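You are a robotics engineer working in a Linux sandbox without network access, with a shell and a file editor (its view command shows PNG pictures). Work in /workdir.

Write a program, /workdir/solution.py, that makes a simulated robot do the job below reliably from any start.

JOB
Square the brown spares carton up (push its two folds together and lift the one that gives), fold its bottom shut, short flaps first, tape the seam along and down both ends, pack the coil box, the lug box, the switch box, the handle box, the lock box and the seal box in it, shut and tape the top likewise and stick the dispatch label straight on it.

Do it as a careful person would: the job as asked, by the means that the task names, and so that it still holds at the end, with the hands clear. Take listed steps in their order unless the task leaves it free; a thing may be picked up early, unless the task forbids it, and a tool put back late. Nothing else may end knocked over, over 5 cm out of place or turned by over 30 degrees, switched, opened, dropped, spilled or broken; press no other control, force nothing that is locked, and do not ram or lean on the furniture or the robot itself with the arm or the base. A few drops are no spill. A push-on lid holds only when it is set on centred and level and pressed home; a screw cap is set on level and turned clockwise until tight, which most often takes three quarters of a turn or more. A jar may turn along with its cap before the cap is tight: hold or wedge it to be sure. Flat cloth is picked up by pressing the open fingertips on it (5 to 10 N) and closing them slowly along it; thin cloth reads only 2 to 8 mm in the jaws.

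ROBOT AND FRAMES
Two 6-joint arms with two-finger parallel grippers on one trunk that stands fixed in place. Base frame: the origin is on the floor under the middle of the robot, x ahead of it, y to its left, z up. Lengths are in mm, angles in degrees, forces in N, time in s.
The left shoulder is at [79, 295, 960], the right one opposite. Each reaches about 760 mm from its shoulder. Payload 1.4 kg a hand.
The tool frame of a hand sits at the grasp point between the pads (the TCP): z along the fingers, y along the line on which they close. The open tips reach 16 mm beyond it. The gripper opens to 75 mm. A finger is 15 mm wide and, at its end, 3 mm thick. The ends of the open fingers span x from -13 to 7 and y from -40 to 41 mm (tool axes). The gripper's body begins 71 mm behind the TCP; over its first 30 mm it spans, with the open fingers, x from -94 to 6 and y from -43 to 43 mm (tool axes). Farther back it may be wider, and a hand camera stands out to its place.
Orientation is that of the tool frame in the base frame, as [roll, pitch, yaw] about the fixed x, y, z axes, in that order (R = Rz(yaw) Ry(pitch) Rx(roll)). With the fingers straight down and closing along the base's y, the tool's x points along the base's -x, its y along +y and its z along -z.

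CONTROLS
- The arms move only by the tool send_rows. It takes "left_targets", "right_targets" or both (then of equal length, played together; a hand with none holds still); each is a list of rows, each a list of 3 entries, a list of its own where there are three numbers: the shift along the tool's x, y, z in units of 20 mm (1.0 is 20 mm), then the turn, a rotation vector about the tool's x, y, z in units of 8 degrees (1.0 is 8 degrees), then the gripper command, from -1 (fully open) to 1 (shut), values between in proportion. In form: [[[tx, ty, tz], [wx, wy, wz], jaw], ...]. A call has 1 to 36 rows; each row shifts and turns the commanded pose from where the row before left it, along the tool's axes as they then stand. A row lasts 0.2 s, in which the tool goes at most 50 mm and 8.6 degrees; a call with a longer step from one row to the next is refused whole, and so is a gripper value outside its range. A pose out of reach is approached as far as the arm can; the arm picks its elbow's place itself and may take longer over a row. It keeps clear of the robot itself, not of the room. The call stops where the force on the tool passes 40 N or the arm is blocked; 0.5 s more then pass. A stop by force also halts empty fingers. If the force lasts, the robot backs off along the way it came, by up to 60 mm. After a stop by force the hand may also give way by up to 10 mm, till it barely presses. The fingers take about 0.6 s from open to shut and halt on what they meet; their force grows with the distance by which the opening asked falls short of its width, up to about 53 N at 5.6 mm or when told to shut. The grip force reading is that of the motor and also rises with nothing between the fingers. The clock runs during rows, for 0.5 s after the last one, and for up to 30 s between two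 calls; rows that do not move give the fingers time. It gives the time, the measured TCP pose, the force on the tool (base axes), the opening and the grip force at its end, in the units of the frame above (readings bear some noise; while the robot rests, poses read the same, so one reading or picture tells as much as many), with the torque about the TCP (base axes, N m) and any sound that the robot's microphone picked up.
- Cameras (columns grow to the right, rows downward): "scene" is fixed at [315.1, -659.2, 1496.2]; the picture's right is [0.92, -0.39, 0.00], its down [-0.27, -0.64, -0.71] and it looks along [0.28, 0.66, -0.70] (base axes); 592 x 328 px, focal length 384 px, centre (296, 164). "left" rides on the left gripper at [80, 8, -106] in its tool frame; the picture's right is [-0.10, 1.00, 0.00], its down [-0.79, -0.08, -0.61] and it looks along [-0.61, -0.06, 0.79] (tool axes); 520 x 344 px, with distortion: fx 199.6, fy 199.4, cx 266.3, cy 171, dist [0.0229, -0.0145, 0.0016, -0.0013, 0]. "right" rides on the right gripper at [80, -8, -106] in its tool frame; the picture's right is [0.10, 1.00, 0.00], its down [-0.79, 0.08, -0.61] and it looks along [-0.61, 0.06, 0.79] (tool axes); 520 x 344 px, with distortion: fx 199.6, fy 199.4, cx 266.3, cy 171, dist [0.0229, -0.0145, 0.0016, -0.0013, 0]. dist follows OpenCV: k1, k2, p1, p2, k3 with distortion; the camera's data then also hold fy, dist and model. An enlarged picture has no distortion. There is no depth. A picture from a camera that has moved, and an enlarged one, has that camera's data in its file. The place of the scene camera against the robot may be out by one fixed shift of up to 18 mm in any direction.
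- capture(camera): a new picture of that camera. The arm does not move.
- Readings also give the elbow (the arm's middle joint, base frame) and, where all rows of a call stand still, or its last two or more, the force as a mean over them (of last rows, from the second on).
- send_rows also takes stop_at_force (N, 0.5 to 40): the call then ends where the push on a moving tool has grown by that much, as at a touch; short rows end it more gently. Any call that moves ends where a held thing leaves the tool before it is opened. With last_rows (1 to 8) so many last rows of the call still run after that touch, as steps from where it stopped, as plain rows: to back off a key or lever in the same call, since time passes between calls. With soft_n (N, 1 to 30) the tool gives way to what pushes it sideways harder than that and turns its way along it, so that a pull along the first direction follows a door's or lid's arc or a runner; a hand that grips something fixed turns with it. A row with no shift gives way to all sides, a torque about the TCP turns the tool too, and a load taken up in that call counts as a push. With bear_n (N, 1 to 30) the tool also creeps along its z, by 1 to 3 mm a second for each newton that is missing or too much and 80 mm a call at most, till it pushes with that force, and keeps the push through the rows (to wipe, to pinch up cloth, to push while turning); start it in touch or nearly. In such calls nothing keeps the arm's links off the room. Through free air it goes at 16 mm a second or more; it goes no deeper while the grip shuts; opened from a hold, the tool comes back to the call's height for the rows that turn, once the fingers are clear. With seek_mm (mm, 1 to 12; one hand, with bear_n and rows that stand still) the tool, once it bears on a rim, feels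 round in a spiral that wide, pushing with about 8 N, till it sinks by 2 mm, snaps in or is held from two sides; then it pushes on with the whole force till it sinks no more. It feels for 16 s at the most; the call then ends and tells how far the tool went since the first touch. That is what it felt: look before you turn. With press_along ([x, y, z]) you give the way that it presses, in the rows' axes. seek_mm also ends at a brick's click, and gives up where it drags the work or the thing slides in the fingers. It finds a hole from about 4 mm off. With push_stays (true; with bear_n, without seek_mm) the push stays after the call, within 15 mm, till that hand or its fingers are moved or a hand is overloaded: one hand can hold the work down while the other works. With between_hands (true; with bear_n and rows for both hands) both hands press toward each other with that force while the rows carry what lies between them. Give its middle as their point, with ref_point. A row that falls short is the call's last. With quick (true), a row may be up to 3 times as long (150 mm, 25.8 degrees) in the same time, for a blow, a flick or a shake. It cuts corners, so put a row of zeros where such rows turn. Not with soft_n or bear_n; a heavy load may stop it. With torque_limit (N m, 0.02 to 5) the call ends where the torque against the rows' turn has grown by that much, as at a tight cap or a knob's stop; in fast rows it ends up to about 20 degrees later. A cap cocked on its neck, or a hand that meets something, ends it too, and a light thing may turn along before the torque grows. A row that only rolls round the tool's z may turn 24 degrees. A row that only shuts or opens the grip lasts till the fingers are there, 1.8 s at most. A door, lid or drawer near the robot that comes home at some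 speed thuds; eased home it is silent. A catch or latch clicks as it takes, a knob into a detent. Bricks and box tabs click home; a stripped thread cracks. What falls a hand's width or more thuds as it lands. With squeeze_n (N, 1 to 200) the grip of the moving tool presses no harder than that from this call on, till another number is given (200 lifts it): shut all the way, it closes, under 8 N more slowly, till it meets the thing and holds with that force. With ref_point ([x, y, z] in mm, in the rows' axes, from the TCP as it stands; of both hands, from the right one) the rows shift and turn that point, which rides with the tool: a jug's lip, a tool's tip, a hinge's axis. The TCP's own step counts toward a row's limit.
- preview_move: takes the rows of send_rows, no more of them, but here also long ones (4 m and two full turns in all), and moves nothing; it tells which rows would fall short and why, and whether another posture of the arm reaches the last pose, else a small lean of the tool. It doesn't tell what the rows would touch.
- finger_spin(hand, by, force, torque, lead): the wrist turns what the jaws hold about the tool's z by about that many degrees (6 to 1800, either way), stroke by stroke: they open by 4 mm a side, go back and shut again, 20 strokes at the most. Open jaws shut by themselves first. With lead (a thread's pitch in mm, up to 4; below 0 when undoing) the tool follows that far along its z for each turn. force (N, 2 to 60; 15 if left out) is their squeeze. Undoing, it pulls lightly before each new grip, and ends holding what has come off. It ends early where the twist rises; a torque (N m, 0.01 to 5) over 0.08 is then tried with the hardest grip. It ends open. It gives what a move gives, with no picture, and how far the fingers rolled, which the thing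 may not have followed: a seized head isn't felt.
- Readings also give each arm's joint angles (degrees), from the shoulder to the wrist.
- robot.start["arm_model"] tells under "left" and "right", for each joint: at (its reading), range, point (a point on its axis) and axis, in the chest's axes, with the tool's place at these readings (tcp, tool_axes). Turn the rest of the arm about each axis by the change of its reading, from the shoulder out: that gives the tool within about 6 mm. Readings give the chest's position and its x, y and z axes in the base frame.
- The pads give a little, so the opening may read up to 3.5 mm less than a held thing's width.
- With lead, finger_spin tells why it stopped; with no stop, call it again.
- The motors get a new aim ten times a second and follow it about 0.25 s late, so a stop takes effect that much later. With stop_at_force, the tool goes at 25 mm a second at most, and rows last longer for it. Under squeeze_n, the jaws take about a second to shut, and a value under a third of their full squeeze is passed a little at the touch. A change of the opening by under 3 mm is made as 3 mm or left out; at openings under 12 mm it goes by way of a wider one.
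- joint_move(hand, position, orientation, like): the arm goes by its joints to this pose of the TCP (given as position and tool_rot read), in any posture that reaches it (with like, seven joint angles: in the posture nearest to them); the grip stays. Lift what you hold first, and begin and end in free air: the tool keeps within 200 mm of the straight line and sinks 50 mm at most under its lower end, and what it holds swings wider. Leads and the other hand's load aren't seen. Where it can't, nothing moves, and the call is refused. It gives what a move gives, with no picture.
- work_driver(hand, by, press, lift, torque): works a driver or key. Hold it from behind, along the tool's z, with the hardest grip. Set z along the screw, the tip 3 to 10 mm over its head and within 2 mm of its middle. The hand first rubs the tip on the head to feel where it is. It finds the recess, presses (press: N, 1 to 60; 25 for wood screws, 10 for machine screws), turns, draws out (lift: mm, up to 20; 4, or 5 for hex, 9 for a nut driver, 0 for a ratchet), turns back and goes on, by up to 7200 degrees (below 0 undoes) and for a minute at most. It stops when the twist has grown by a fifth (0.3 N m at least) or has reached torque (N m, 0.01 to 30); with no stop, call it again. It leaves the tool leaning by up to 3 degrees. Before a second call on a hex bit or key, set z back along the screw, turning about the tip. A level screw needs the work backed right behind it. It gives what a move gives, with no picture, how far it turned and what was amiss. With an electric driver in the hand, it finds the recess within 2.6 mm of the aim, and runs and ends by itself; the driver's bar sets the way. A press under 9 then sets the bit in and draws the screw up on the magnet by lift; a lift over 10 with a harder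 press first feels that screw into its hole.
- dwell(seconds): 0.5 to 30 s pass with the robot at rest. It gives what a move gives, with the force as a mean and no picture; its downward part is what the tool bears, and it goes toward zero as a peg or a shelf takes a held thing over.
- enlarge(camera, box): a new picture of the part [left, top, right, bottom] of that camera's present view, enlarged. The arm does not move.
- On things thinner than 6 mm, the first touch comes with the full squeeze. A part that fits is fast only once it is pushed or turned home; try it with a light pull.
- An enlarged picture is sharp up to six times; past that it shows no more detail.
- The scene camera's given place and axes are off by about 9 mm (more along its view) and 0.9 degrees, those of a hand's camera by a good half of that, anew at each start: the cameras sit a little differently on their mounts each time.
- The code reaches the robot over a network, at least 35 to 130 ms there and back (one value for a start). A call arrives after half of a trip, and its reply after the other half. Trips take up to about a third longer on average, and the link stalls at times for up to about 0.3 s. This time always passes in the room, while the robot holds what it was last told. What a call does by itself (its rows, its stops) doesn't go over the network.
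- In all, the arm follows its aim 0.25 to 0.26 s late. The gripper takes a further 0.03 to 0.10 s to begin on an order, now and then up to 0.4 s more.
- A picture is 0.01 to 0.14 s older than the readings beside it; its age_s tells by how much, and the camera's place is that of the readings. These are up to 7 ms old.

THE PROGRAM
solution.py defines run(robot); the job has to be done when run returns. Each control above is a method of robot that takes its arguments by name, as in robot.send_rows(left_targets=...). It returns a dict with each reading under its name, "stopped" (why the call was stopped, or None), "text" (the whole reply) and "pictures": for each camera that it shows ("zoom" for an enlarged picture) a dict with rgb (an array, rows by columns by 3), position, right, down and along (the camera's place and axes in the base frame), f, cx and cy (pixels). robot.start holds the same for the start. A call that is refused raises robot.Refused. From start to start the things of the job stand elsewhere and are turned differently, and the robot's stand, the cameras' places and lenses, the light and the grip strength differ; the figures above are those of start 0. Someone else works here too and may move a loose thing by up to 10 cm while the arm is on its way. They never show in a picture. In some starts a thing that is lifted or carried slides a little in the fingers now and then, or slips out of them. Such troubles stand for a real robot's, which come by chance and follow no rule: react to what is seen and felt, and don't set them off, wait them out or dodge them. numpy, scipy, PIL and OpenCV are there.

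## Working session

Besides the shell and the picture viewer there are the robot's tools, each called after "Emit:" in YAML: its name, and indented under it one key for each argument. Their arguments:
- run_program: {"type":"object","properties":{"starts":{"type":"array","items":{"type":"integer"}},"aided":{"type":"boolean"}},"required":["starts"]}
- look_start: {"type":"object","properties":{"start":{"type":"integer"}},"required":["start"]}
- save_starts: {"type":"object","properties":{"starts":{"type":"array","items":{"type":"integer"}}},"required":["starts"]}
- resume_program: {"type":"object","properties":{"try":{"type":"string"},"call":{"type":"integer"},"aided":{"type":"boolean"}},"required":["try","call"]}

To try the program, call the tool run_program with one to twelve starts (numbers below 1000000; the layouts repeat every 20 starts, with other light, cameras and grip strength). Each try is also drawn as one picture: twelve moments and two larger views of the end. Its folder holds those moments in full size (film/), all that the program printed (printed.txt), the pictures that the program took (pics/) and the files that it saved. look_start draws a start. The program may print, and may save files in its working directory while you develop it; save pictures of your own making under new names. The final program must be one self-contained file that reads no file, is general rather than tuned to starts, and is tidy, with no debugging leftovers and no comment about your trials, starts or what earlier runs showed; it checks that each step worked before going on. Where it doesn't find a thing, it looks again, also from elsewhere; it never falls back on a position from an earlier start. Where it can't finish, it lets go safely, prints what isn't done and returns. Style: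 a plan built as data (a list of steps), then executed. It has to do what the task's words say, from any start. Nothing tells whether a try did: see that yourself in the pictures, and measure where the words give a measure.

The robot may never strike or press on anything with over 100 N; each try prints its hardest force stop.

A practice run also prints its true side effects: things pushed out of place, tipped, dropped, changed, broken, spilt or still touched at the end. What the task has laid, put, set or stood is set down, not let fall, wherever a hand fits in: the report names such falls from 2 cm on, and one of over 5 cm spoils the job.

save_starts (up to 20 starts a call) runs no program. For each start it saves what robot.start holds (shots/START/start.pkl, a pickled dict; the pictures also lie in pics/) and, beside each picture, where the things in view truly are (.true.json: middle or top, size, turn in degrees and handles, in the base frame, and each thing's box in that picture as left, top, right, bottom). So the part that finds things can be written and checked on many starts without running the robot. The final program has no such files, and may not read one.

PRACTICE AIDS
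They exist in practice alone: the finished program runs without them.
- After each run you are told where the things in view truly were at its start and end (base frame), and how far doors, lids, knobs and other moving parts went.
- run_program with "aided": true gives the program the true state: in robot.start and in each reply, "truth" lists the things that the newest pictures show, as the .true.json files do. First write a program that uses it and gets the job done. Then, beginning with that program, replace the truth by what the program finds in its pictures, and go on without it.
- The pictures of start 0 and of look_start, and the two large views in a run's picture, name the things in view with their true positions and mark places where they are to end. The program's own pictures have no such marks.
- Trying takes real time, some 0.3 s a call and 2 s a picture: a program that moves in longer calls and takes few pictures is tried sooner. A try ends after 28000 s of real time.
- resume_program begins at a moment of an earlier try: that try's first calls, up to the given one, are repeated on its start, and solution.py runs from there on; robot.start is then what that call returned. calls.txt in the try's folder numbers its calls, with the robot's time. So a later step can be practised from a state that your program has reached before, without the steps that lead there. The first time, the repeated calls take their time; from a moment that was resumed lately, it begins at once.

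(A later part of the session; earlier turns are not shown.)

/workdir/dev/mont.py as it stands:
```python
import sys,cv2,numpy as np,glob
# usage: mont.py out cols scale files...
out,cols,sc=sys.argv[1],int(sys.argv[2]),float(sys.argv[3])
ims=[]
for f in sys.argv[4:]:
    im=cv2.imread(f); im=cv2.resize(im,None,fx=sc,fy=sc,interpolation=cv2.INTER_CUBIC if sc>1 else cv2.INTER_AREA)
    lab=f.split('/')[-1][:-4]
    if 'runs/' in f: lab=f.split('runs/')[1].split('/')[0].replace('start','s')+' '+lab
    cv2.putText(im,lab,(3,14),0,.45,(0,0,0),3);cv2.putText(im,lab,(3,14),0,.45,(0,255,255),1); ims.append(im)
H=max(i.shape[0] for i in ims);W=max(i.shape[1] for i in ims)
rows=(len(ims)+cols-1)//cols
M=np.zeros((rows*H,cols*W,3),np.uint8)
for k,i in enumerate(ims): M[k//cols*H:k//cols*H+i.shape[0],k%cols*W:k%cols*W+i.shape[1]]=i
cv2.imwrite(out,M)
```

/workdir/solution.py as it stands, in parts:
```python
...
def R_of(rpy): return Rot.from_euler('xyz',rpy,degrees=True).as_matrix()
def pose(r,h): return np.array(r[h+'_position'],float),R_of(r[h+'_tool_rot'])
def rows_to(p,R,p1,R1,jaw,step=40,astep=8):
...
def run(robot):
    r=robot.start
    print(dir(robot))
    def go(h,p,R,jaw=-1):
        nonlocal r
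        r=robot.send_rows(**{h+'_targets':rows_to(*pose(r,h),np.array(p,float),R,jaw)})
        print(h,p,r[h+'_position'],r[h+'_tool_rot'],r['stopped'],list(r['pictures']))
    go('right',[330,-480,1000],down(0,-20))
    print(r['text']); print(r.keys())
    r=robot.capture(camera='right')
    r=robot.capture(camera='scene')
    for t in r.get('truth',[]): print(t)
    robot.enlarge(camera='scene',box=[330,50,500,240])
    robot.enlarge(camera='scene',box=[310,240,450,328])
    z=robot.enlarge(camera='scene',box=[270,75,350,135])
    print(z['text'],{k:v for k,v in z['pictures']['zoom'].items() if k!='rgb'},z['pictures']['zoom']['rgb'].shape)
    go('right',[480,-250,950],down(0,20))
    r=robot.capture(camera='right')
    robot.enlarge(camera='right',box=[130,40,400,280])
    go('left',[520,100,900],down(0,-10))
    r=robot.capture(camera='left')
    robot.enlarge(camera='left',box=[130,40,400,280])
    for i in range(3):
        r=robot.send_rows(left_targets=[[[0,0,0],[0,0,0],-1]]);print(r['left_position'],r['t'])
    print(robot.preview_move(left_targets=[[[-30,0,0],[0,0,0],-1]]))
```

```bash
cd /workdir; cat > dev/lib0.py <<'E'
import numpy as np, cv2, json, pickle, time, math
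from scipy.spatial.transform import Rotation as Rot
np.set_printoptions(precision=1,suppress=True,linewidth=170)
V=lambda *a: np.array(a,float)
def unit(v): v=np.asarray(v,float); return v/np.linalg.norm(v)
def R_of(rpy): return Rot.from_euler('xyz',rpy,degrees=True).as_matrix()
def rot(axis,deg): return Rot.from_rotvec(unit(axis)*deg,degrees=True).as_matrix()
X,Y,Z=np.eye(3)
def pose(r,h): return np.array(r[h+'_position'],float),R_of(r[h+'_tool_rot'])
def down(yaw=0,pitch=0):
    "fingers down; pitch>0 leans the fingertips away from the camera side"
    return rot(Z,yaw)@rot(Y,-pitch)@np.diag([-1.,1,-1])
def frame(z,x=None,y=None):
    z=unit(z)
    if x is not None:
        x=unit(np.asarray(x,float)-z*np.dot(x,z)); y=np.cross(z,x)
    else:
        y=unit(np.asarray(y,float)-z*np.dot(y,z)); x=np.cross(y,z)
    return np.column_stack([x,y,z])
BASE={'left':V(60,300,960),'right':V(60,-300,960)}
LO=V(-148,-88,2,-88,-88,-118); HI=V(148,118,175,88,88,118)
FORE=math.hypot(245,60); FANG=math.degrees(math.atan2(60,245))
def ik(h,p,R):
    w=p-R@V(44,0,166.3)-BASE[h]
    q1=math.atan2(w[1],w[0]); e=V(math.cos(q1),math.sin(q1),0); n=V(-e[1],e[0],0)
    z=R[:,2]; q5=math.asin(max(-1,min(1,z@n))); pit=math.atan2(z@e,z[2])
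    if pit<-0.5: pit+=2*math.pi
    a=e*math.sin(pit)+Z*math.cos(pit)
    r=w@e-20-74*math.sin(pit); hh=w[2]-74*math.cos(pit); d=math.hypot(r,hh)
    c=(d*d-264**2-FORE**2)/(2*264*FORE)
    if abs(c)>1: return None
    b=math.acos(c); q2=math.atan2(r,hh)-math.atan2(FORE*math.sin(b),264+FORE*c)
    q3=math.degrees(b)+FANG; q2=math.degrees(q2)
    x0=np.cross(n,a); y0=np.cross(z,x0)
    return V(math.degrees(q1),q2,q3,math.degrees(pit)-q2-q3,math.degrees(q5),math.degrees(math.atan2(R[:,0]@y0,R[:,0]@x0)))
def fk(h,q,full=False):
    R=rot(Z,q[0]); s=BASE[h]+R@V(20,0,0)
    R=R@rot(Y,q[1]); e=s+R@V(0,0,264)
    R=R@rot(Y,q[2]); j=e+R@V(-60,0,245)
    R=R@rot(Y,q[3]); w=j+R@V(0,0,74)
    R=R@rot(X,-q[4])@rot(Z,q[5]); p=w+R@V(44,0,166.3)
    return (p,R,[s,e,j,w]) if full else (p,R)
def margin(h,p,R):
    q=ik(h,p,R)
    return -99 if q is None else min((q-LO).min(),(HI-q).min(),q[2]-FANG-5)
def joints(r,h):
    a=r[h+'_joint angles']
    return V(-a[0],a[1],a[3],a[4],a[5]-90,-a[6]) if h=='left' else V(a[0],a[1],a[3],a[4],90-a[5],a[6])
def line(p,R,p1,R1,step=40,astep=8):
    rv=Rot.from_matrix(R.T@R1).as_rotvec(degrees=True)
    n=int(max(1,np.ceil(np.linalg.norm(p1-p)/step),np.ceil(np.linalg.norm(rv)/astep)))
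    return [(p+(p1-p)*k/n,R@Rot.from_rotvec(rv*k/n,degrees=True).as_matrix()) for k in range(1,n+1)]
class Bot:
    def __init__(s,robot):
        s.robot=robot; s.r=robot.start
        if 'left_position' not in s.r: s.r=robot.dwell(seconds=0.5)
        s.cmd={h:pose(s.r,h) for h in BASE}
        s.jaw={h:(1 if s.r[h+'_finger_force']>3 or s.r[h+'_finger_gap']<2 else max(-1,1-s.r[h+'_finger_gap']/37.5)) for h in BASE}
    def pose(s,h): return pose(s.r,h)
    def play(s,paths,**kw):
        "paths: {hand:[(p,R[,jaw])...]}"
        n=max(len(v) for v in paths.values())
        for i in range(0,n,36):
            a={}
            for h,P in paths.items():
                rows=[]; p,R=s.cmd[h]
                for k in range(i,min(n,i+36)):
                    w=P[min(k,len(P)-1)]
                    if len(w)>2: s.jaw[h]=w[2]
                    rows.append([(R.T@(w[0]-p)/20).tolist(),(Rot.from_matrix(R.T@w[1]).as_rotvec(degrees=True)/8).tolist(),float(s.jaw[h])]); p,R=w[:2]
                s.cmd[h]=(p,R); a[h+'_targets']=rows
            s.r=s.robot.send_rows(**a,**kw)
            ex={k:v for k,v in s.r.items() if not k.startswith(('left_','right_','chest')) and k not in('text','t','truth','pictures') and 'joints allow' not in k and v is not None}
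            if ex: print('  !!',s.r['t'],ex)
            if s.r['stopped'] or any('reach' in k for k in ex):
                for h in paths: s.cmd[h]=s.pose(h)
                return False
        return True
    def go(s,h,p=None,R=None,step=40,astep=8,**kw):
        p=s.cmd[h][0] if p is None else np.array(p,float); R=s.cmd[h][1] if R is None else R
        P=line(*s.cmd[h],p,R,step,astep)
        m=min(margin(h,*w) for w in P)
        if m<1: print('  margin',h,round(m,1),ik(h,p,R))
        return s.play({h:P},**kw)
    def jpath(s,h,p,R):
        q0=ik(h,*s.cmd[h]); q1=ik(h,np.array(p,float),R)
        if margin(h,np.array(p,float),R)<1: print('  margin',h,q1)
        for n in range(1,200):
            P=[fk(h,q0+(q1-q0)*k/n) for k in range(n+1)]
            if all(np.linalg.norm(a[0]-b[0])<45 and np.degrees(Rot.from_matrix(a[1].T@b[1]).magnitude())<8.3 for a,b in zip(P,P[1:])): break
        return P[1:]
    def jgo(s,h,p,R,**kw): return s.play({h:s.jpath(h,p,R)},**kw)
    def grip(s,h,mm,n=2,**kw): return s.play({h:[(*s.cmd[h],1-mm/37.5)]*n},**kw)
    def show(s,h,tag=''):
        p,R=s.pose(h); c=s.cmd[h]
        print(tag,'#%d'%s.robot._n,h[0],'t',s.r['t'],'p',p,'err',p-c[0],Rot.from_matrix(R@c[1].T).as_rotvec(degrees=True),'F',s.r[h+'_ft_force'],'gap',s.r[h+'_finger_gap'])
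    def cap(s,c): s.last=s.robot.capture(camera=c); return s.last['pictures'][c]
    def zoom(s,c,pt,w):
        pic=s.robot.start['pictures'].get(c) if c=='scene' else None
        if c=='scene':
            if not hasattr(s,'sc'): s.sc=pic or s.cap(c)
            pic=s.sc
        else: pic=s.cap(c)
        d=np.array(pt,float)-pic['position']; z=d@pic['along']; u=pic['cx']+pic['f']*(d@pic['right'])/z; v=pic['cy']+pic['f']*(d@pic['down'])/z
        H,W=pic['rgb'].shape[:2]; a=min(w*pic['f']/z/2,W/2); b=a*H/W; u=np.clip(u,a,W-a); v=np.clip(v,b,H-b)
        s.last=s.robot.enlarge(camera=c,box=[float(u-a),float(v-b),float(u+a),float(v+b)]); return s.last['pictures']['zoom']
    def truth(s,r=None): return {t['name'].replace('brown spares ','').replace('carton ',''):t for t in (r or s.r).get('truth',[])}
    def state(s,r=None):
        T=s.truth(r)
        print('    ',' '.join('%s=%d'%(''.join(w[0] for w in k.split()),t['now']) for k,t in sorted(T.items()) if 'now' in t),'|',[T['carton'][k] for k in('centre','yaw','tilt')] if 'carton' in T else '')
E
cat > dev/e1.py <<'E'
def run(robot):
    b=Bot(robot)
    for h in BASE: print(ik(h,*b.pose(h)),joints(b.r,h))
    b.jgo('right',[560,-260,960],down(10,35)); b.show('right')
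    b.cap('right'); 
    b.jgo('right',[560,-260,900],down(10,70)); b.show('right')
    b.zoom('right',[720,-200,860],450)
    for i in range(3):
        b.go('right'); b.show('right')
    b.jgo('left',[500,150,850],down(-10,30)); b.show('left')
    b.zoom('left',[600,100,800],250)
    b.zoom('scene',[600,100,800],250)
    b.jgo('right',[400,-560,850],down(0,10)); b.show('right')
    b.zoom('right',[420,-560,760],400)
    for R in (down(0,0),down(70,0),down(-70,0)):
        b.jgo('right',[450,-350,820],R); b.show('right'); b.zoom('scene',[450,-350,930],650)
    for h in BASE: print(ik(h,*b.pose(h)),joints(b.r,h))
    print(robot.preview_move(left_targets=[[[-30,0,0],[0,0,0],-1]])['text'])
E
cat dev/lib0.py dev/e1.py > solution.py
```

```text
(no output)
```

Emit:
run_program:
  starts: [13]
  aided: true

```text
start 13: the program ran to its end; ended at 20 s after 22 calls; force stops 0; side effects: none; picture: runs/004_start13/film.png
truly, at the start (base frame, mm): brown spares carton middle [369.0, -158.0, 742.0], turned -60.0 degrees; coil box middle [457.0, 143.0, 759.0], turned -106.0 degrees; brown spares carton inside top [331.0, -180.0, 818.0], turned -60.0 degrees; lug box middle [435.0, 38.0, 757.0], turned 57.0 degrees; switch box middle [475.0, 289.0, 755.0], turned 173.0 degrees; handle box middle [325.0, 190.0, 754.0], turned -96.0 degrees; lock box middle [343.0, 90.0, 753.0], turned -64.0 degrees; seal box middle [387.0, 319.0, 752.0], turned -119.0 degrees; dispatch label middle [604.0, 102.0, 815.0], turned -106.0 degrees; brown spares carton left wall middle [352.0, -128.0, 748.0], turned to 2.0 degrees (shut 90.0, open 0.0); brown spares carton left bottom flap middle [278.0, -170.0, 748.0], turned to 0.0 degrees (shut 90.0, open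 0.0); brown spares carton front bottom flap middle [292.0, -202.0, 742.0], turned to 0.0 degrees (shut 90.0, open 0.0); brown spares carton back wall middle [444.0, -288.0, 751.0], turned to 178.0 degrees (shut 90.0, open 0.0); brown spares carton back bottom flap middle [367.0, -332.0, 751.0], turned to 0.0 degrees (shut 90.0, open 0.0); brown spares carton left top flap middle [425.0, -85.0, 748.0], turned to 0.0 degrees (shut 90.0, open 0.0); brown spares carton front top flap middle [446.0, -114.0, 742.0], turned to 0.0 degrees (shut 90.0, open 0.0)
truly, at the end (base frame, mm): coil box middle [457.0, 143.0, 759.0], turned -106.0 degrees; brown spares carton inside top [331.0, -180.0, 818.0], turned -60.0 degrees; lug box middle [435.0, 38.0, 757.0], turned 57.0 degrees; switch box middle [475.0, 289.0, 755.0], turned 173.0 degrees; handle box middle [325.0, 190.0, 754.0], turned -96.0 degrees; lock box middle [343.0, 90.0, 753.0], turned -64.0 degrees; dispatch label middle [604.0, 102.0, 815.0], turned -106.0 degrees; brown spares carton right wall middle [461.0, -319.0, 744.0], turned to 2.0 degrees (shut 90.0, open 0.0); brown spares carton back wall middle [444.0, -288.0, 751.0], turned to 178.0 degrees (shut 90.0, open 0.0); brown spares carton right bottom flap middle [387.0, -361.0, 744.0], turned to -0.0 degrees (shut 90.0, open 0.0); brown spares carton back bottom flap middle [367.0, -332.0, 751.0], turned to 0.0 degrees (shut 90.0, open 0.0); brown spares carton right top flap middle [535.0, -276.0, 744.0], turned to -0.0 degrees (shut 90.0, open 0.0); brown spares carton back top flap middle [521.0, -244.0, 751.0], turned to 0.0 degrees (shut 90.0, open 0.0); label feeder middle [629.0, 95.0, 777.0], turned -106.0 degrees; brown spares carton front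 bottom flap middle [292.0, -202.0, 742.0], turned to 0.0 degrees (shut 90.0, open 0.0); brown spares carton front top flap middle [446.0, -114.0, 742.0], turned to 0.0 degrees (shut 90.0, open 0.0)
truly, parts that move: brown spares carton left wall turns from 90 (shut) to 0 (open) degrees: 2 at the start, 2 to 2 on the way, 2 at the end; brown spares carton left bottom flap turns from 90 (shut) to 0 (open) degrees: 0 at the start, 0 to 0 on the way, 0 at the end; brown spares carton front bottom flap turns from 90 (shut) to 0 (open) degrees: 0 at the start, 0 to 0 on the way, 0 at the end; brown spares carton back wall turns from 90 (shut) to 0 (open) degrees: 178 at the start, 178 to 178 on the way, 178 at the end; brown spares carton back bottom flap turns from 90 (shut) to 0 (open) degrees: 0 at the start, 0 to 0 on the way, 0 at the end; brown spares carton left top flap turns from 90 (shut) to 0 (open) degrees: 0 at the start, 0 to 0 on the way, 0 at the end; brown spares carton front top flap turns from 90 (shut) to 0 (open) degrees: 0 at the start, 0 to 0 on the way, 0 at the end; brown spares carton back top flap turns from 90 (shut) to 0 (open) degrees: 0 at the start, 0 to 0 on the way, 0 at the end
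[-34.4  21.9  84.   74.    0.1 -34.4] [-34.4  21.9  84.   74.    0.2 -34.4]
[18.2 16.4 91.4 72.   0.3 18.2] [18.2 16.4 91.4 72.   0.3 18.2]
 #2 r t 1.8 p [ 556.6 -258.2  959.9] err [-3.4  1.8 -0.1] [ 0.1  0.4 -0.1] F [-0.4, 0.5, 0.8] gap 75.1
 #4 r t 3.5 p [ 560.8 -259.4  895.6] err [ 0.8  0.6 -4.4] [-0.2  0.6 -0.1] F [2.0, 0.4, -1.5] gap 75.1
 #7 r t 4.5 p [ 560.9 -259.3  897.2] err [ 0.9  0.7 -2.8] [-0.2  0.5 -0.2] F [0.2, 0.1, 0.1] gap 75.1
 #8 r t 5.3 p [ 560.9 -259.3  897.2] err [ 0.9  0.7 -2.8] [-0.2  0.5 -0.2] F [0.3, -0.1, -0.3] gap 75.1
 #9 r t 6.1 p [ 560.9 -259.3  897.2] err [ 0.9  0.7 -2.8] [-0.2  0.5 -0.2] F [1.4, 0.3, -0.1] gap 75.1
 #10 l t 8.0 p [499.6 146.6 853.1] err [-0.4 -3.4  3.1] [-0.1 -0.4 -0.3] F [1.8, 0.0, 0.0] gap 75.1
 #14 r t 10.7 p [ 401.4 -557.6  850.3] err [1.4 2.4 0.3] [-0.2 -0.3 -0. ] F [-1.8, 0.9, -1.2] gap 75.1
 #17 r t 12.7 p [ 451.2 -350.7  821.9] err [ 1.2 -0.7  1.9] [ 0.3 -0.6  0. ] F [-1.5, -0.4, -0.6] gap 75.1
 #19 r t 15.2 p [ 449.6 -350.6  818.1] err [-0.4 -0.6 -1.9] [ 0.3  0.2 -0.5] F [0.8, -0.7, -0.2] gap 75.1
 #21 r t 19.4 p [ 449.3 -348.3  820.8] err [-0.7  1.7  0.8] [ 0.1 -0.1  0.3] F [-2.2, 0.4, -0.4] gap 75.1
[-20.   30.5  97.8  21.8   5.   -8.6] [-20.   30.4  97.9  21.7   5.   -8.5]
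[-12.5  38.7  89.7  51.6   0.1  57.2] [-12.5  38.7  89.7  51.6   0.1  57.2]
left hand would fall short: row 1 (row 1: the arm can't take that pose from this posture; short by 463.0 mm and 0.0 degrees; no clear posture reaches the last pose from here)
```

```bash
cd /workdir; python3 dev/mont.py pics/m.png 3 1.1 runs/004_start13/pics/*zoom.png runs/004_start13/pics/015*.png; ls runs/004_start13/film
```

```text
00_0s.png
01_0s.png
02_5s.png
03_5s.png
04_5s.png
05_11s.png
06_11s.png
07_19s.png
08_19s.png
09_19s.png
10_20s.png
11_20s.png
[ WARN:0@0.053] global loadsave.cpp:275 findDecoder imread_('runs/004_start13/pics/015*.png'): can't open/read file: check file path/integrity
Traceback (most recent call last):
  File "/workdir/dev/mont.py", line 6, in <module>
    im=cv2.imread(f); im=cv2.resize(im,None,fx=sc,fy=sc,interpolation=cv2.INTER_CUBIC if sc>1 else cv2.INTER_AREA)
                         ~~~~~~~~~~^^^^^^^^^^^^^^^^^^^^^^^^^^^^^^^^^^^^^^^^^^^^^^^^^^^^^^^^^^^^^^^^^^^^^^^^^^^^^^^
cv2.error: OpenCV(4.12.0) /io/opencv/modules/imgproc/src/resize.cpp:4208: error: (-215:Assertion failed) !ssize.empty() in function 'resize'
```

View /workdir/pics/m.png

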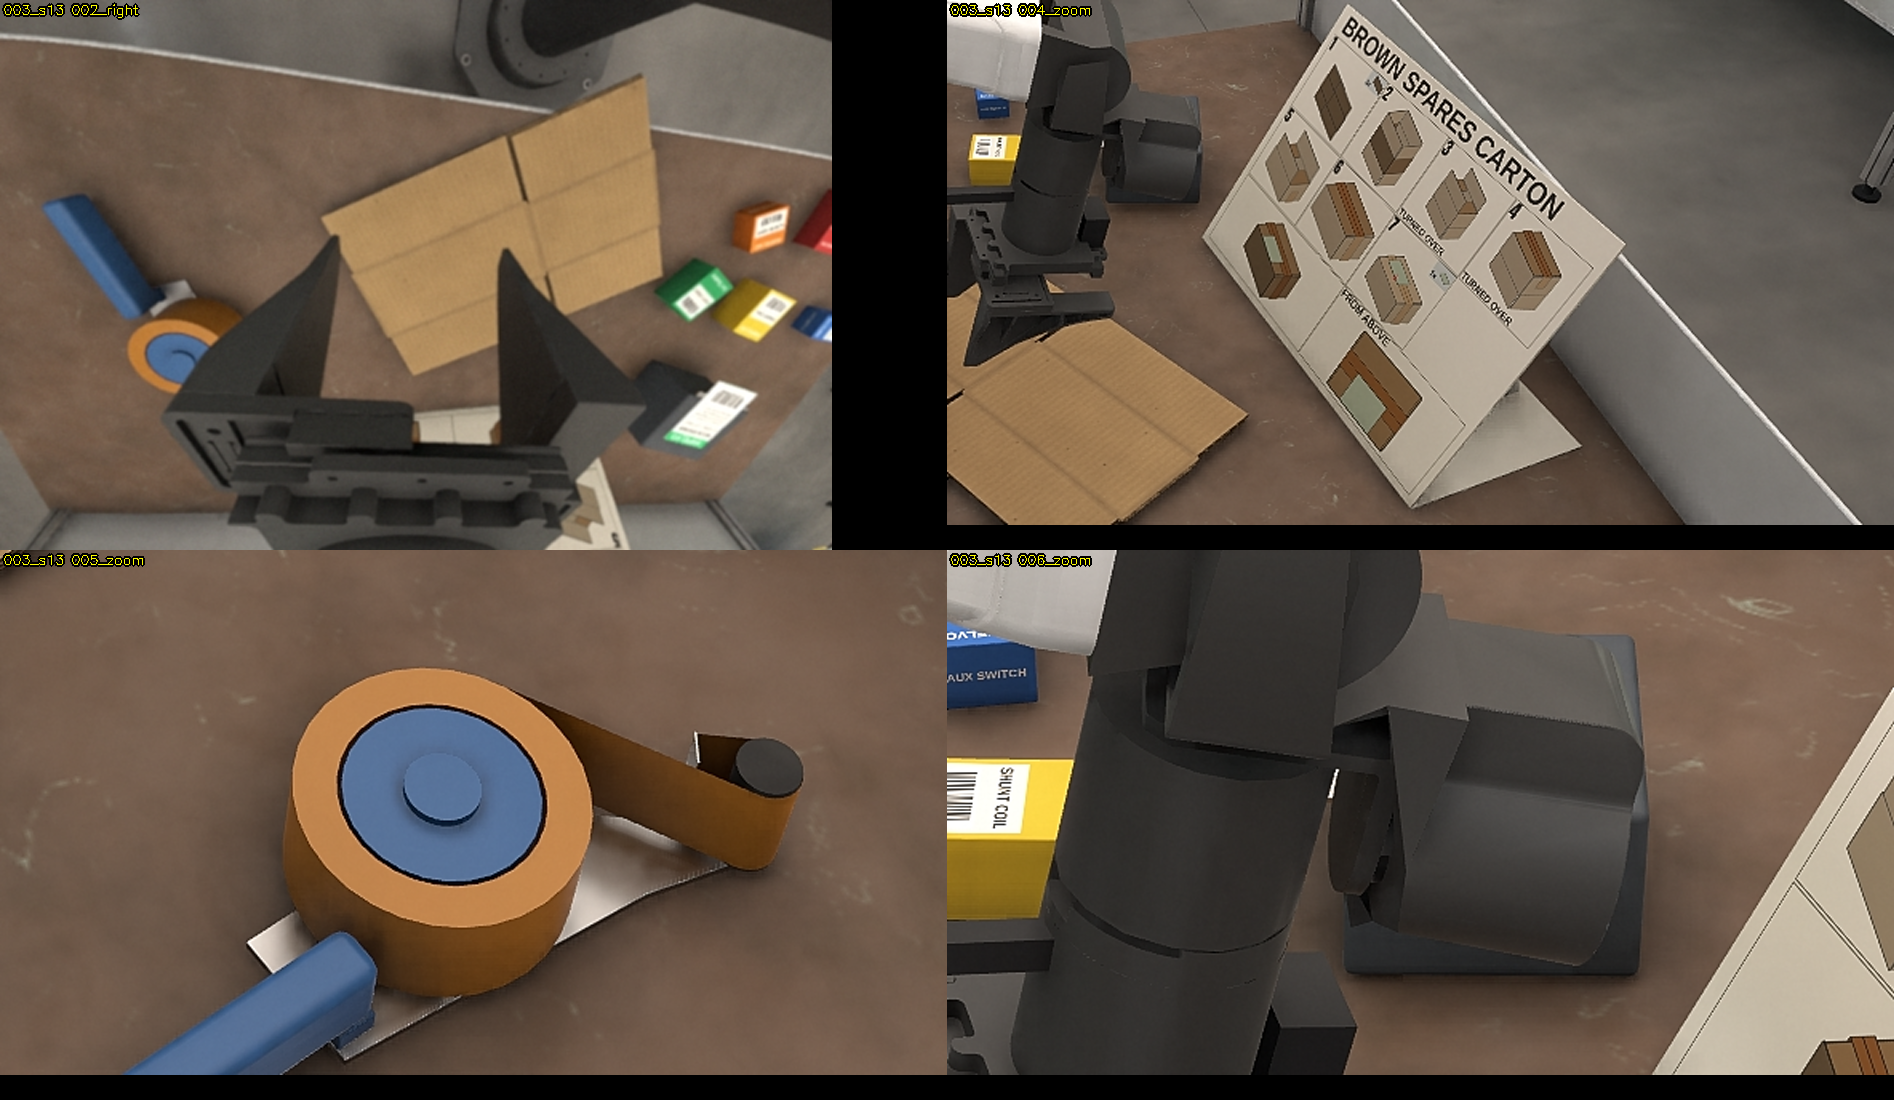

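View /workdir/runs/004_start13/film.png

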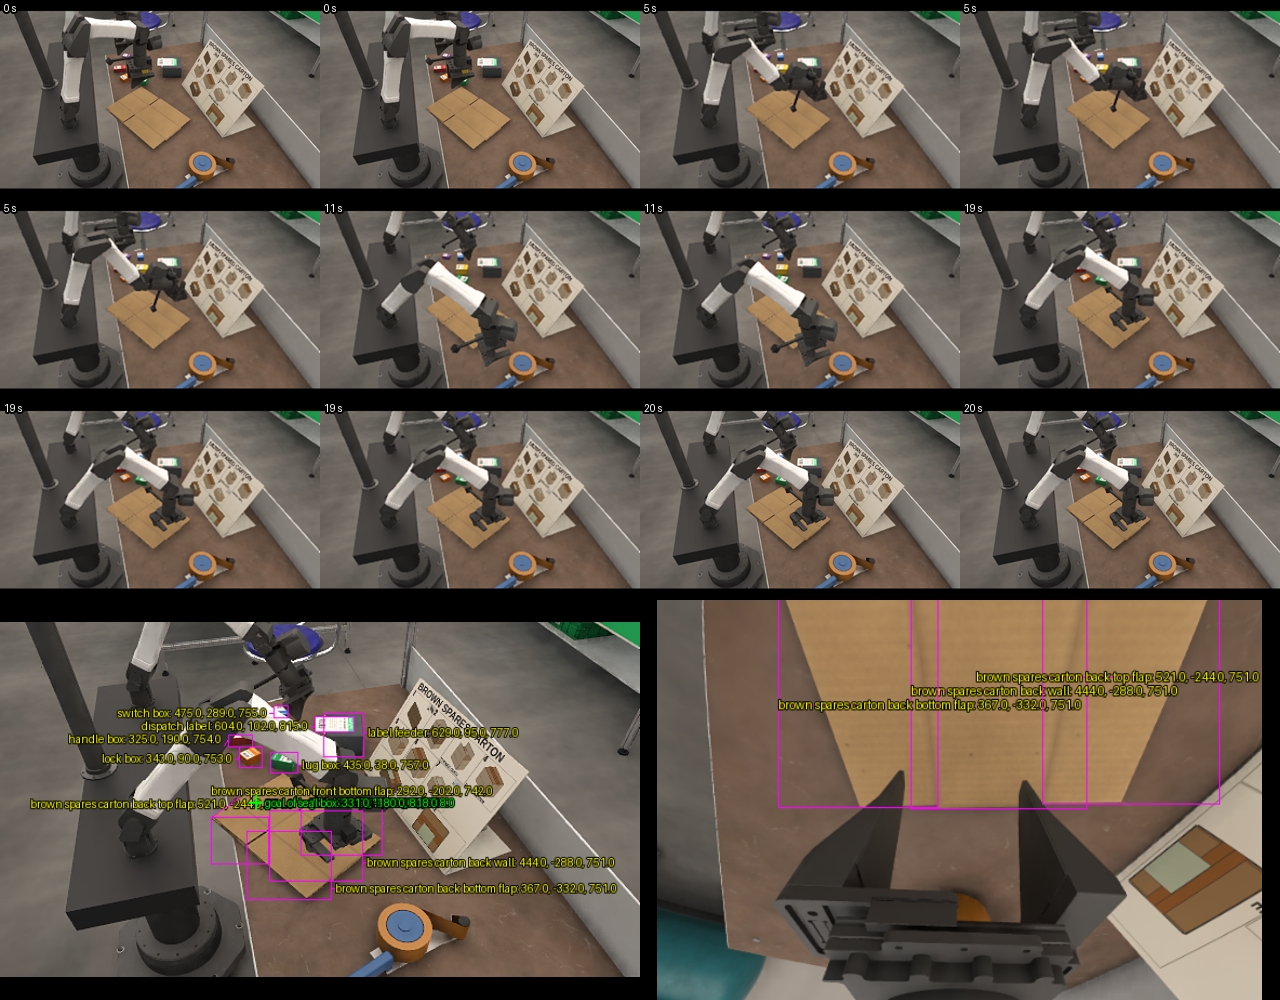

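```bash
cd /workdir; sed -i 's/^ims=\[\]/import os\nif os.path.exists(out): os.remove(out)\nims=[]/; s/^for f in sys.argv\[4:\]:/for f in [g for g in sys.argv[4:] if os.path.exists(g)]:/' dev/mont.py; python3 dev/mont.py pics/m.png 3 1.1 runs/004_start13/pics/*zoom.png
```

```text
(no output)
```

View /workdir/pics/m.png

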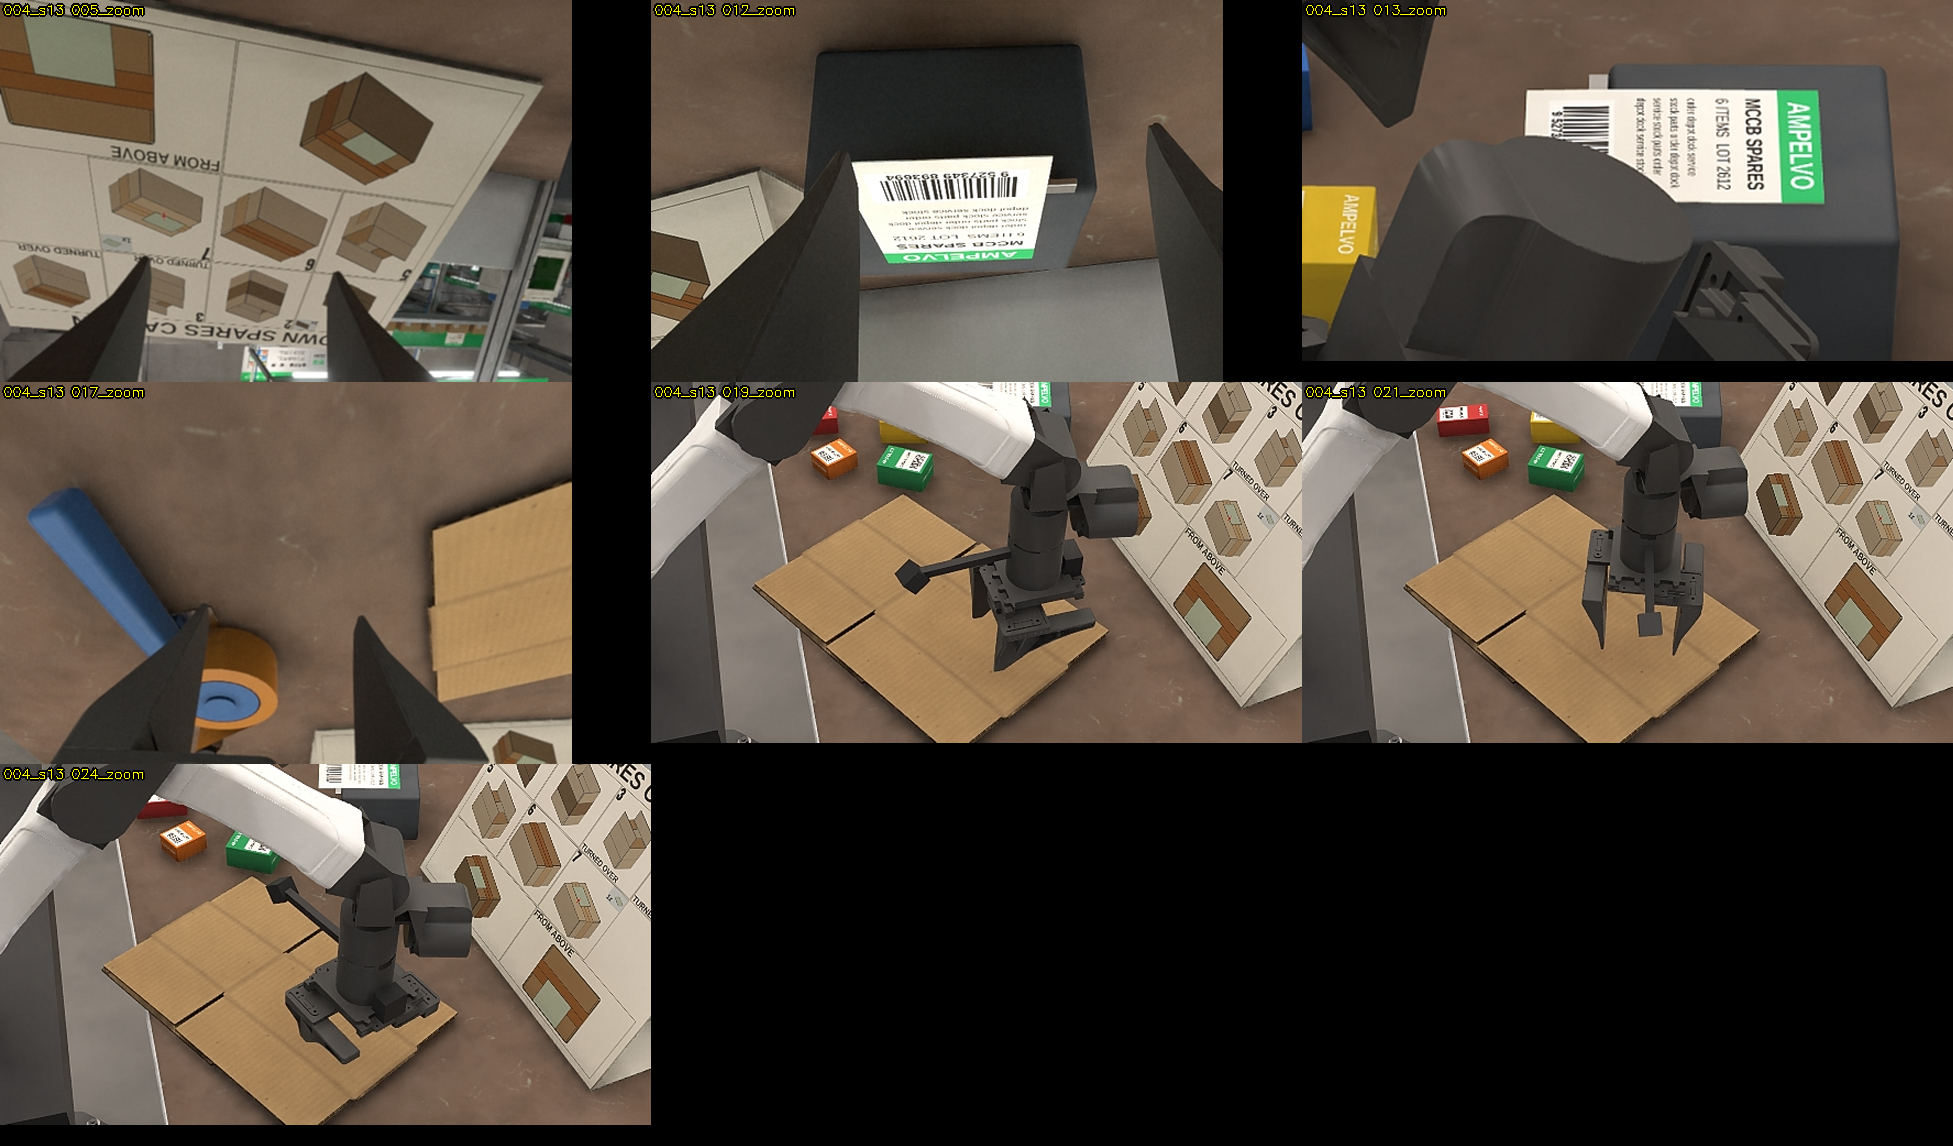

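```bash
cd /workdir; cat > dev/e2.py <<'E'
def run(robot):
    b=Bot(robot); T=b.truth()
    c=np.array(T['carton']['centre']); c[2]=740; yaw=T['carton']['yaw']
    u=rot(Z,yaw)@X; v=rot(Z,yaw)@Y
    P=lambda a,bb,z: c+a*u+bb*v+z*Z
    def snap(): b.zoom('scene',P(50,0,80),800); b.state(b.last)
    s,k=math.sin(math.radians(40)),math.cos(math.radians(40))
    RL=frame(u*s-Z*k,x=u); RR=frame(-u*s-Z*k,x=-u)
    b.play({'left':b.jpath('left',P(-140,0,80),RL),'right':b.jpath('right',P(300,0,80),RR)})
    b.cap('right');b.cap('left')
    for h,a in(('left',-140),('right',300)):
        b.go(h,P(a,0,5),stop_at_force=6,step=5); b.show(h)
        b.go(h,b.cmd[h][0]+3*Z); b.show(h)
    snap()
    zl=b.cmd['left'][0][2]-740; zr=b.cmd['right'][0][2]-740
    b.go('left',P(-122,0,zl),step=5)
    for a in (275,265,258):
        b.go('right',P(a,0,zr),step=5); b.show('left'); b.show('right'); b.state()
    snap()
    for th in range(10,91,10):
        t=math.radians(th)
        b.go('right',P(110+14+132*math.cos(t),0,zr+132*math.sin(t)-th/9),step=8); b.show('right'); b.state()
        if th%30==0: snap()
    b.go('right',b.cmd['right'][0]+30*u-20*Z,step=5); b.state()
    b.go('right',b.cmd['right'][0]+30*u-20*Z,step=5); b.state()
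    b.go('right',b.cmd['right'][0]+90*u,step=5); b.state(); snap()
    b.r=robot.dwell(seconds=5); b.state()
E
cat dev/lib0.py dev/e2.py > solution.py
```

```text
(no output)
```

Emit:
run_program:
  starts: [2]
  aided: true

```text
start 2: the program crashed; ended at 0 s after 0 calls; force stops 0; side effects: none; picture: runs/005_start2/film.png
truly, at the start (base frame, mm): brown spares carton middle [533.0, -142.0, 742.0], turned -89.0 degrees; coil box middle [425.0, 47.0, 759.0], turned -75.0 degrees; brown spares carton inside top [488.0, -142.0, 818.0], turned -89.0 degrees; lug box middle [541.0, 16.0, 757.0], turned 76.0 degrees; switch box middle [563.0, 116.0, 755.0], turned -78.0 degrees; handle box middle [483.0, 281.0, 754.0], turned -143.0 degrees; lock box middle [474.0, 166.0, 753.0], turned 32.0 degrees; seal box middle [580.0, 278.0, 752.0], turned -9.0 degrees; dispatch label middle [691.0, 117.0, 815.0], turned -68.0 degrees; brown spares carton left bottom flap middle [447.0, -108.0, 748.0], turned to 0.0 degrees (shut 90.0, open 0.0); brown spares carton front bottom flap middle [444.0, -143.0, 742.0], turned to 0.0 degrees (shut 90.0, open 0.0); brown spares carton back bottom flap middle [446.0, -293.0, 751.0], turned to 0.0 degrees (shut 90.0, open 0.0); brown spares carton left wall middle [532.0, -107.0, 748.0], turned to 2.0 degrees (shut 90.0, open 0.0); brown spares carton right bottom flap middle [450.0, -328.0, 744.0], turned to -0.0 degrees (shut 90.0, open 0.0); brown spares carton back wall middle [535.0, -292.0, 751.0], turned to 178.0 degrees (shut 90.0, open 0.0); brown spares carton right wall middle [535.0, -327.0, 744.0], turned to 2.0 degrees (shut 90.0, open 0.0)
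truly, at the end (base frame, mm): brown spares carton middle [533.0, -142.0, 742.0], turned -89.0 degrees; coil box middle [425.0, 47.0, 759.0], turned -75.0 degrees; brown spares carton inside top [488.0, -142.0, 818.0], turned -89.0 degrees; lug box middle [541.0, 16.0, 757.0], turned 76.0 degrees; switch box middle [563.0, 116.0, 755.0], turned -78.0 degrees; handle box middle [483.0, 281.0, 754.0], turned -143.0 degrees; lock box middle [474.0, 166.0, 753.0], turned 32.0 degrees; seal box middle [580.0, 278.0, 752.0], turned -9.0 degrees; dispatch label middle [691.0, 117.0, 815.0], turned -68.0 degrees; brown spares carton left bottom flap middle [447.0, -108.0, 748.0], turned to 0.0 degrees (shut 90.0, open 0.0); brown spares carton front bottom flap middle [444.0, -143.0, 742.0], turned to 0.0 degrees (shut 90.0, open 0.0); brown spares carton back bottom flap middle [446.0, -293.0, 751.0], turned to 0.0 degrees (shut 90.0, open 0.0); brown spares carton left wall middle [532.0, -107.0, 748.0], turned to 2.0 degrees (shut 90.0, open 0.0); brown spares carton right bottom flap middle [450.0, -328.0, 744.0], turned to -0.0 degrees (shut 90.0, open 0.0); brown spares carton back wall middle [535.0, -292.0, 751.0], turned to 178.0 degrees (shut 90.0, open 0.0); brown spares carton right wall middle [535.0, -327.0, 744.0], turned to 2.0 degrees (shut 90.0, open 0.0)
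truly, parts that move: brown spares carton left bottom flap turns from 90 (shut) to 0 (open) degrees: 0 at the start, 0 to 0 on the way, 0 at the end; brown spares carton front bottom flap turns from 90 (shut) to 0 (open) degrees: 0 at the start, 0 to 0 on the way, 0 at the end; brown spares carton back bottom flap turns from 90 (shut) to 0 (open) degrees: 0 at the start, 0 to 0 on the way, 0 at the end; brown spares carton left wall turns from 90 (shut) to 0 (open) degrees: 2 at the start, 2 to 2 on the way, 2 at the end; brown spares carton right bottom flap turns from 90 (shut) to 0 (open) degrees: -0 at the start, -0 to -0 on the way, -0 at the end; brown spares carton back wall turns from 90 (shut) to 0 (open) degrees: 178 at the start, 178 to 178 on the way, 178 at the end; brown spares carton right wall turns from 90 (shut) to 0 (open) degrees: 2 at the start, 2 to 2 on the way, 2 at the end
  margin right None
Traceback (most recent call last):
  File "solution.py", line 119, in run
    b.play({'left':b.jpath('left',P(-140,0,80),RL),'right':b.jpath('right',P(300,0,80),RR)})
                                                           ~~~~~~~^^^^^^^^^^^^^^^^^^^^^^^^
  File "solution.py", line 89, in jpath
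    P=[fk(h,q0+(q1-q0)*k/n) for k in range(n+1)]
                ~~^~~
TypeError: unsupported operand type(s) for -: 'NoneType' and 'float'
```

```bash
cd /workdir; cat > dev/ortho0.py <<'E'
exec(open('/workdir/dev/lib0.py').read())
def proj(pic,P):
    d=P-pic['position']; z=d@pic['along']; x=d@pic['right']/z; y=d@pic['down']/z
    if 'dist' in pic:
        k1,k2,p1,p2,k3=pic['dist']; r=np.minimum(x*x+y*y,3); g=1+k1*r+k2*r*r
        x,y=x*g+2*p1*x*y+p2*(r+2*x*x),y*g+p1*(r+2*y*y)+2*p2*x*y
    return np.where(z>0,pic['cx']+pic['f']*x,-99),pic['cy']+pic.get('fy',pic['f'])*y
def ortho(pic,S=3.5):
    xs=np.arange(1050,100,-S); ys=np.arange(500,-900,-S)
    G=np.stack([*np.meshgrid(xs,ys,indexing='ij'),np.full((len(xs),len(ys)),742.)],-1)
    u,v=proj(pic,G); H,W=pic['rgb'].shape[:2]
    return cv2.remap(pic['rgb'],u.astype('f4'),v.astype('f4'),cv2.INTER_LINEAR),(u>0)&(v>0)&(u<W-1)&(v<H-1)
if __name__=='__main__':
  out=[]
  for i in range(20):
    s=pickle.load(open(f'/workdir/shots/{i}/start.pkl','rb'))
    M=None
    for c in ('left','right','scene'):
        o,m=ortho(s['pictures'][c])
        if M is None: M=o
        else:
            if c=='right': m&=(o.max(2)>60)|(M.max(2)<60)
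            M[m]=o[m]
    f=lambda x,y:(int((500-y)/3.5),int((1050-x)/3.5))
    for y in(300,-300): cv2.circle(M,f(60,y),int(490/3.5),(0,255,255),1)
    for x in range(200,1001,200):
        for y in range(-800,401,200): cv2.drawMarker(M,f(x,y),(255,255,255),0,6 if (x,y)!=(400,0) else 14)
    cv2.putText(M,str(i),(5,20),0,.7,(255,255,0),2)
    out.append(M[...,::-1])
  cv2.imwrite('/workdir/pics/m.png',np.vstack([np.hstack(out[r*5:r*5+5]) for r in range(4)]))
E
python3 dev/ortho0.py
```

```text
(no output)
```

View /workdir/pics/m.png

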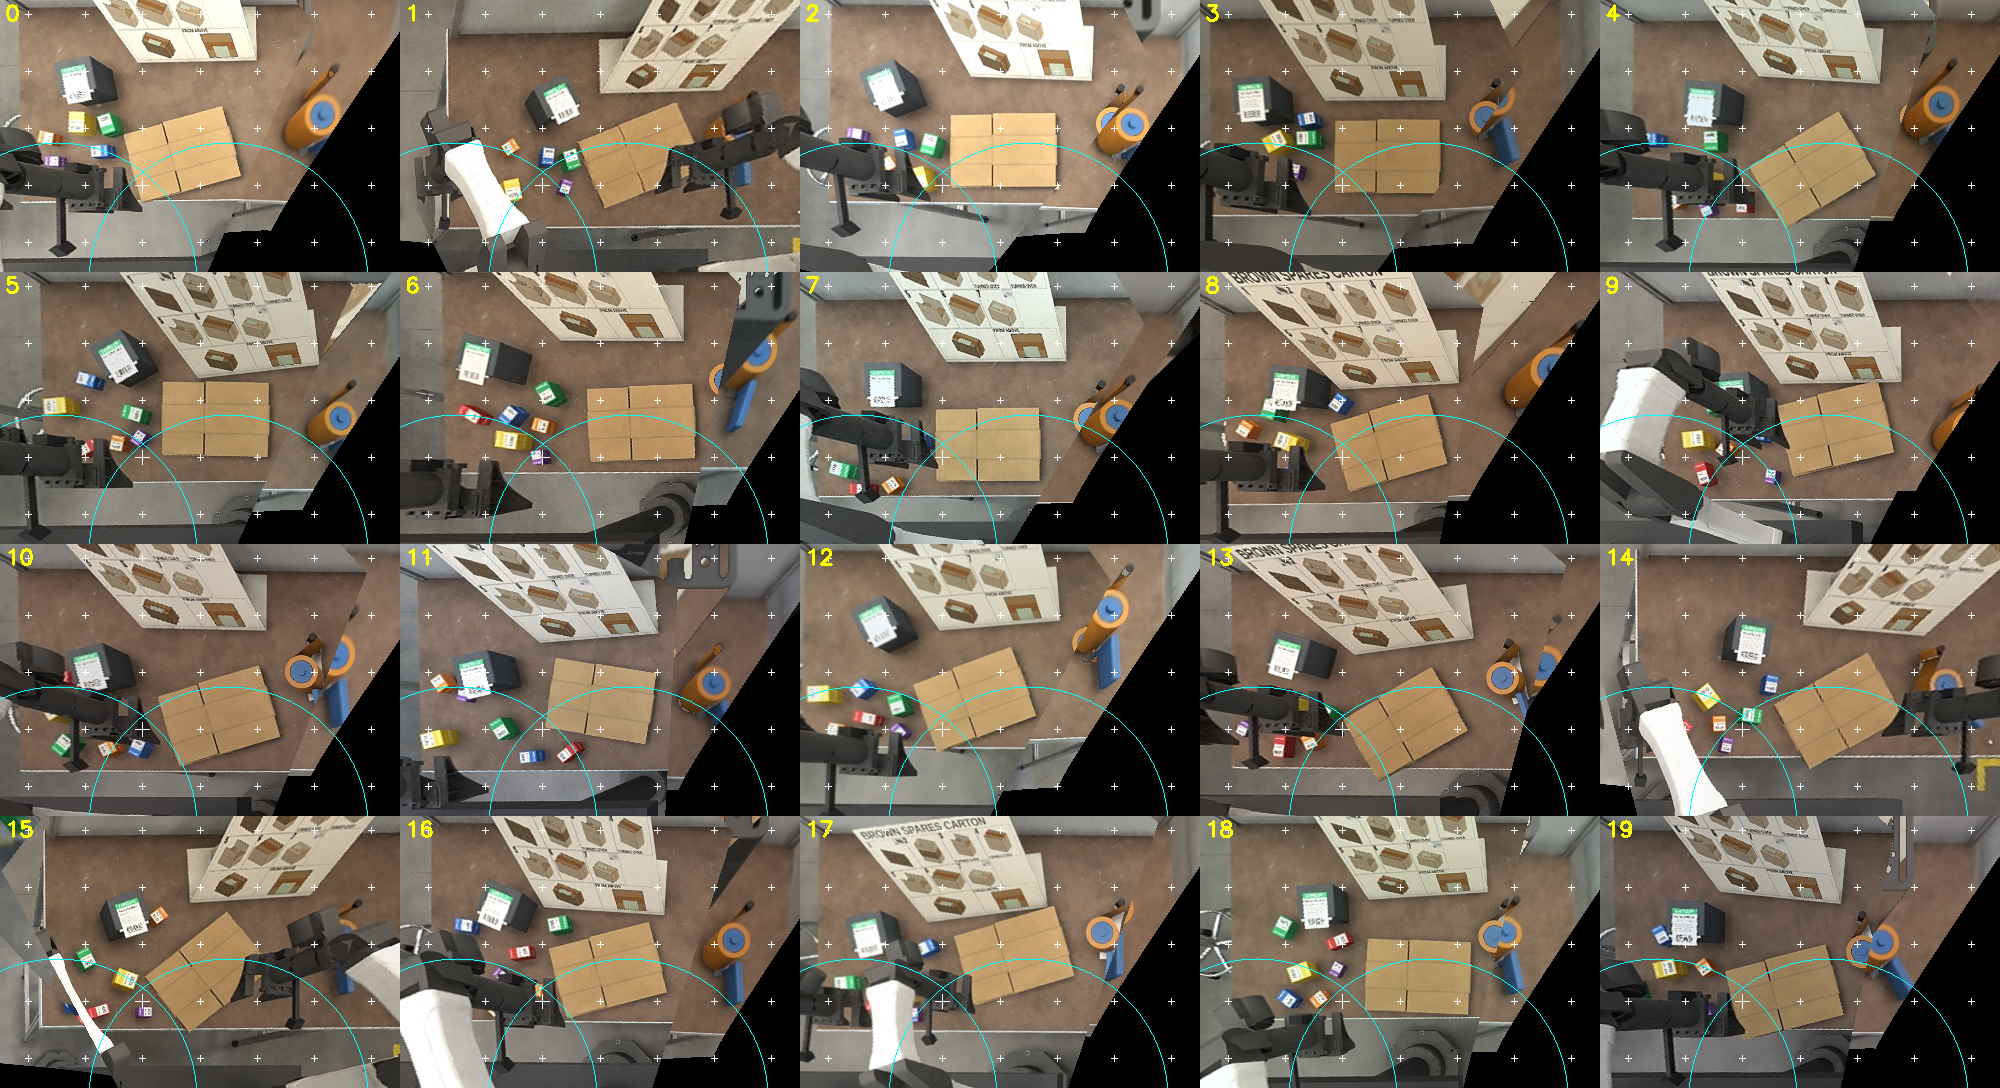

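```bash
cd /workdir; cat > dev/dry.py <<'E'
"kinematic dry run of solution.py: dry.py START"
import sys,runpy,pickle,json,numpy as np
from scipy.spatial.transform import Rotation as Rot
i=int(sys.argv[1])
class Fake:
    class Refused(Exception): pass
    def __init__(s):
        s.start=pickle.load(open(f'/workdir/shots/{i}/start.pkl','rb')); T={}
        for c in ['scene','left','right']:
            for t in json.load(open(f'/workdir/shots/{i}/pics/000_{c}.true.json'))['things']: T[t['name']]=t
        s.start['truth']=list(T.values()); s.r=dict(s.start); s._n=0
    def send_rows(s,**k):
        s.r=dict(s.r); s._n+=1
        for h in('left','right'):
            rows=k.get(h+'_targets')
            if not rows: continue
            p=np.array(s.r[h+'_position']);R=Rot.from_euler('xyz',s.r[h+'_tool_rot'],degrees=True)
            for t,w,j in rows:
                assert np.linalg.norm(t)<=2.5 and np.linalg.norm(w)<=1.075 and abs(j)<=1,(t,w,j)
                p=p+R.apply(np.array(t)*20);R=R*Rot.from_rotvec(np.array(w)*8,degrees=True)
            s.r[h+'_position']=list(p);s.r[h+'_tool_rot']=list(R.as_euler('xyz',degrees=True)); s.r[h+'_finger_gap']=37.5*(1-j); n=len(rows)
        s.r['t']=round(s.r['t']+.6+.2*n,1)
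        return s.r
    def dwell(s,**k): return s.r
    def capture(s,camera): return s.r
    def enlarge(s,camera,box): return {'pictures':{'zoom':s.start['pictures'][camera]},'truth':s.r['truth']}
runpy.run_path('/workdir/solution.py')['run'](Fake())
E
cat > dev/mk.sh <<'E'
#!/bin/bash
# mk.sh exp start
cd /workdir; cat dev/lib0.py dev/$1.py > solution.py
[ -n "$2" ] && python3 dev/dry.py $2 2>&1 | grep -E -A0 "margin|Error|error|line [0-9]" | head -30
true
E
chmod +x dev/mk.sh; dev/mk.sh e2 7
```

```text
(no output)
```

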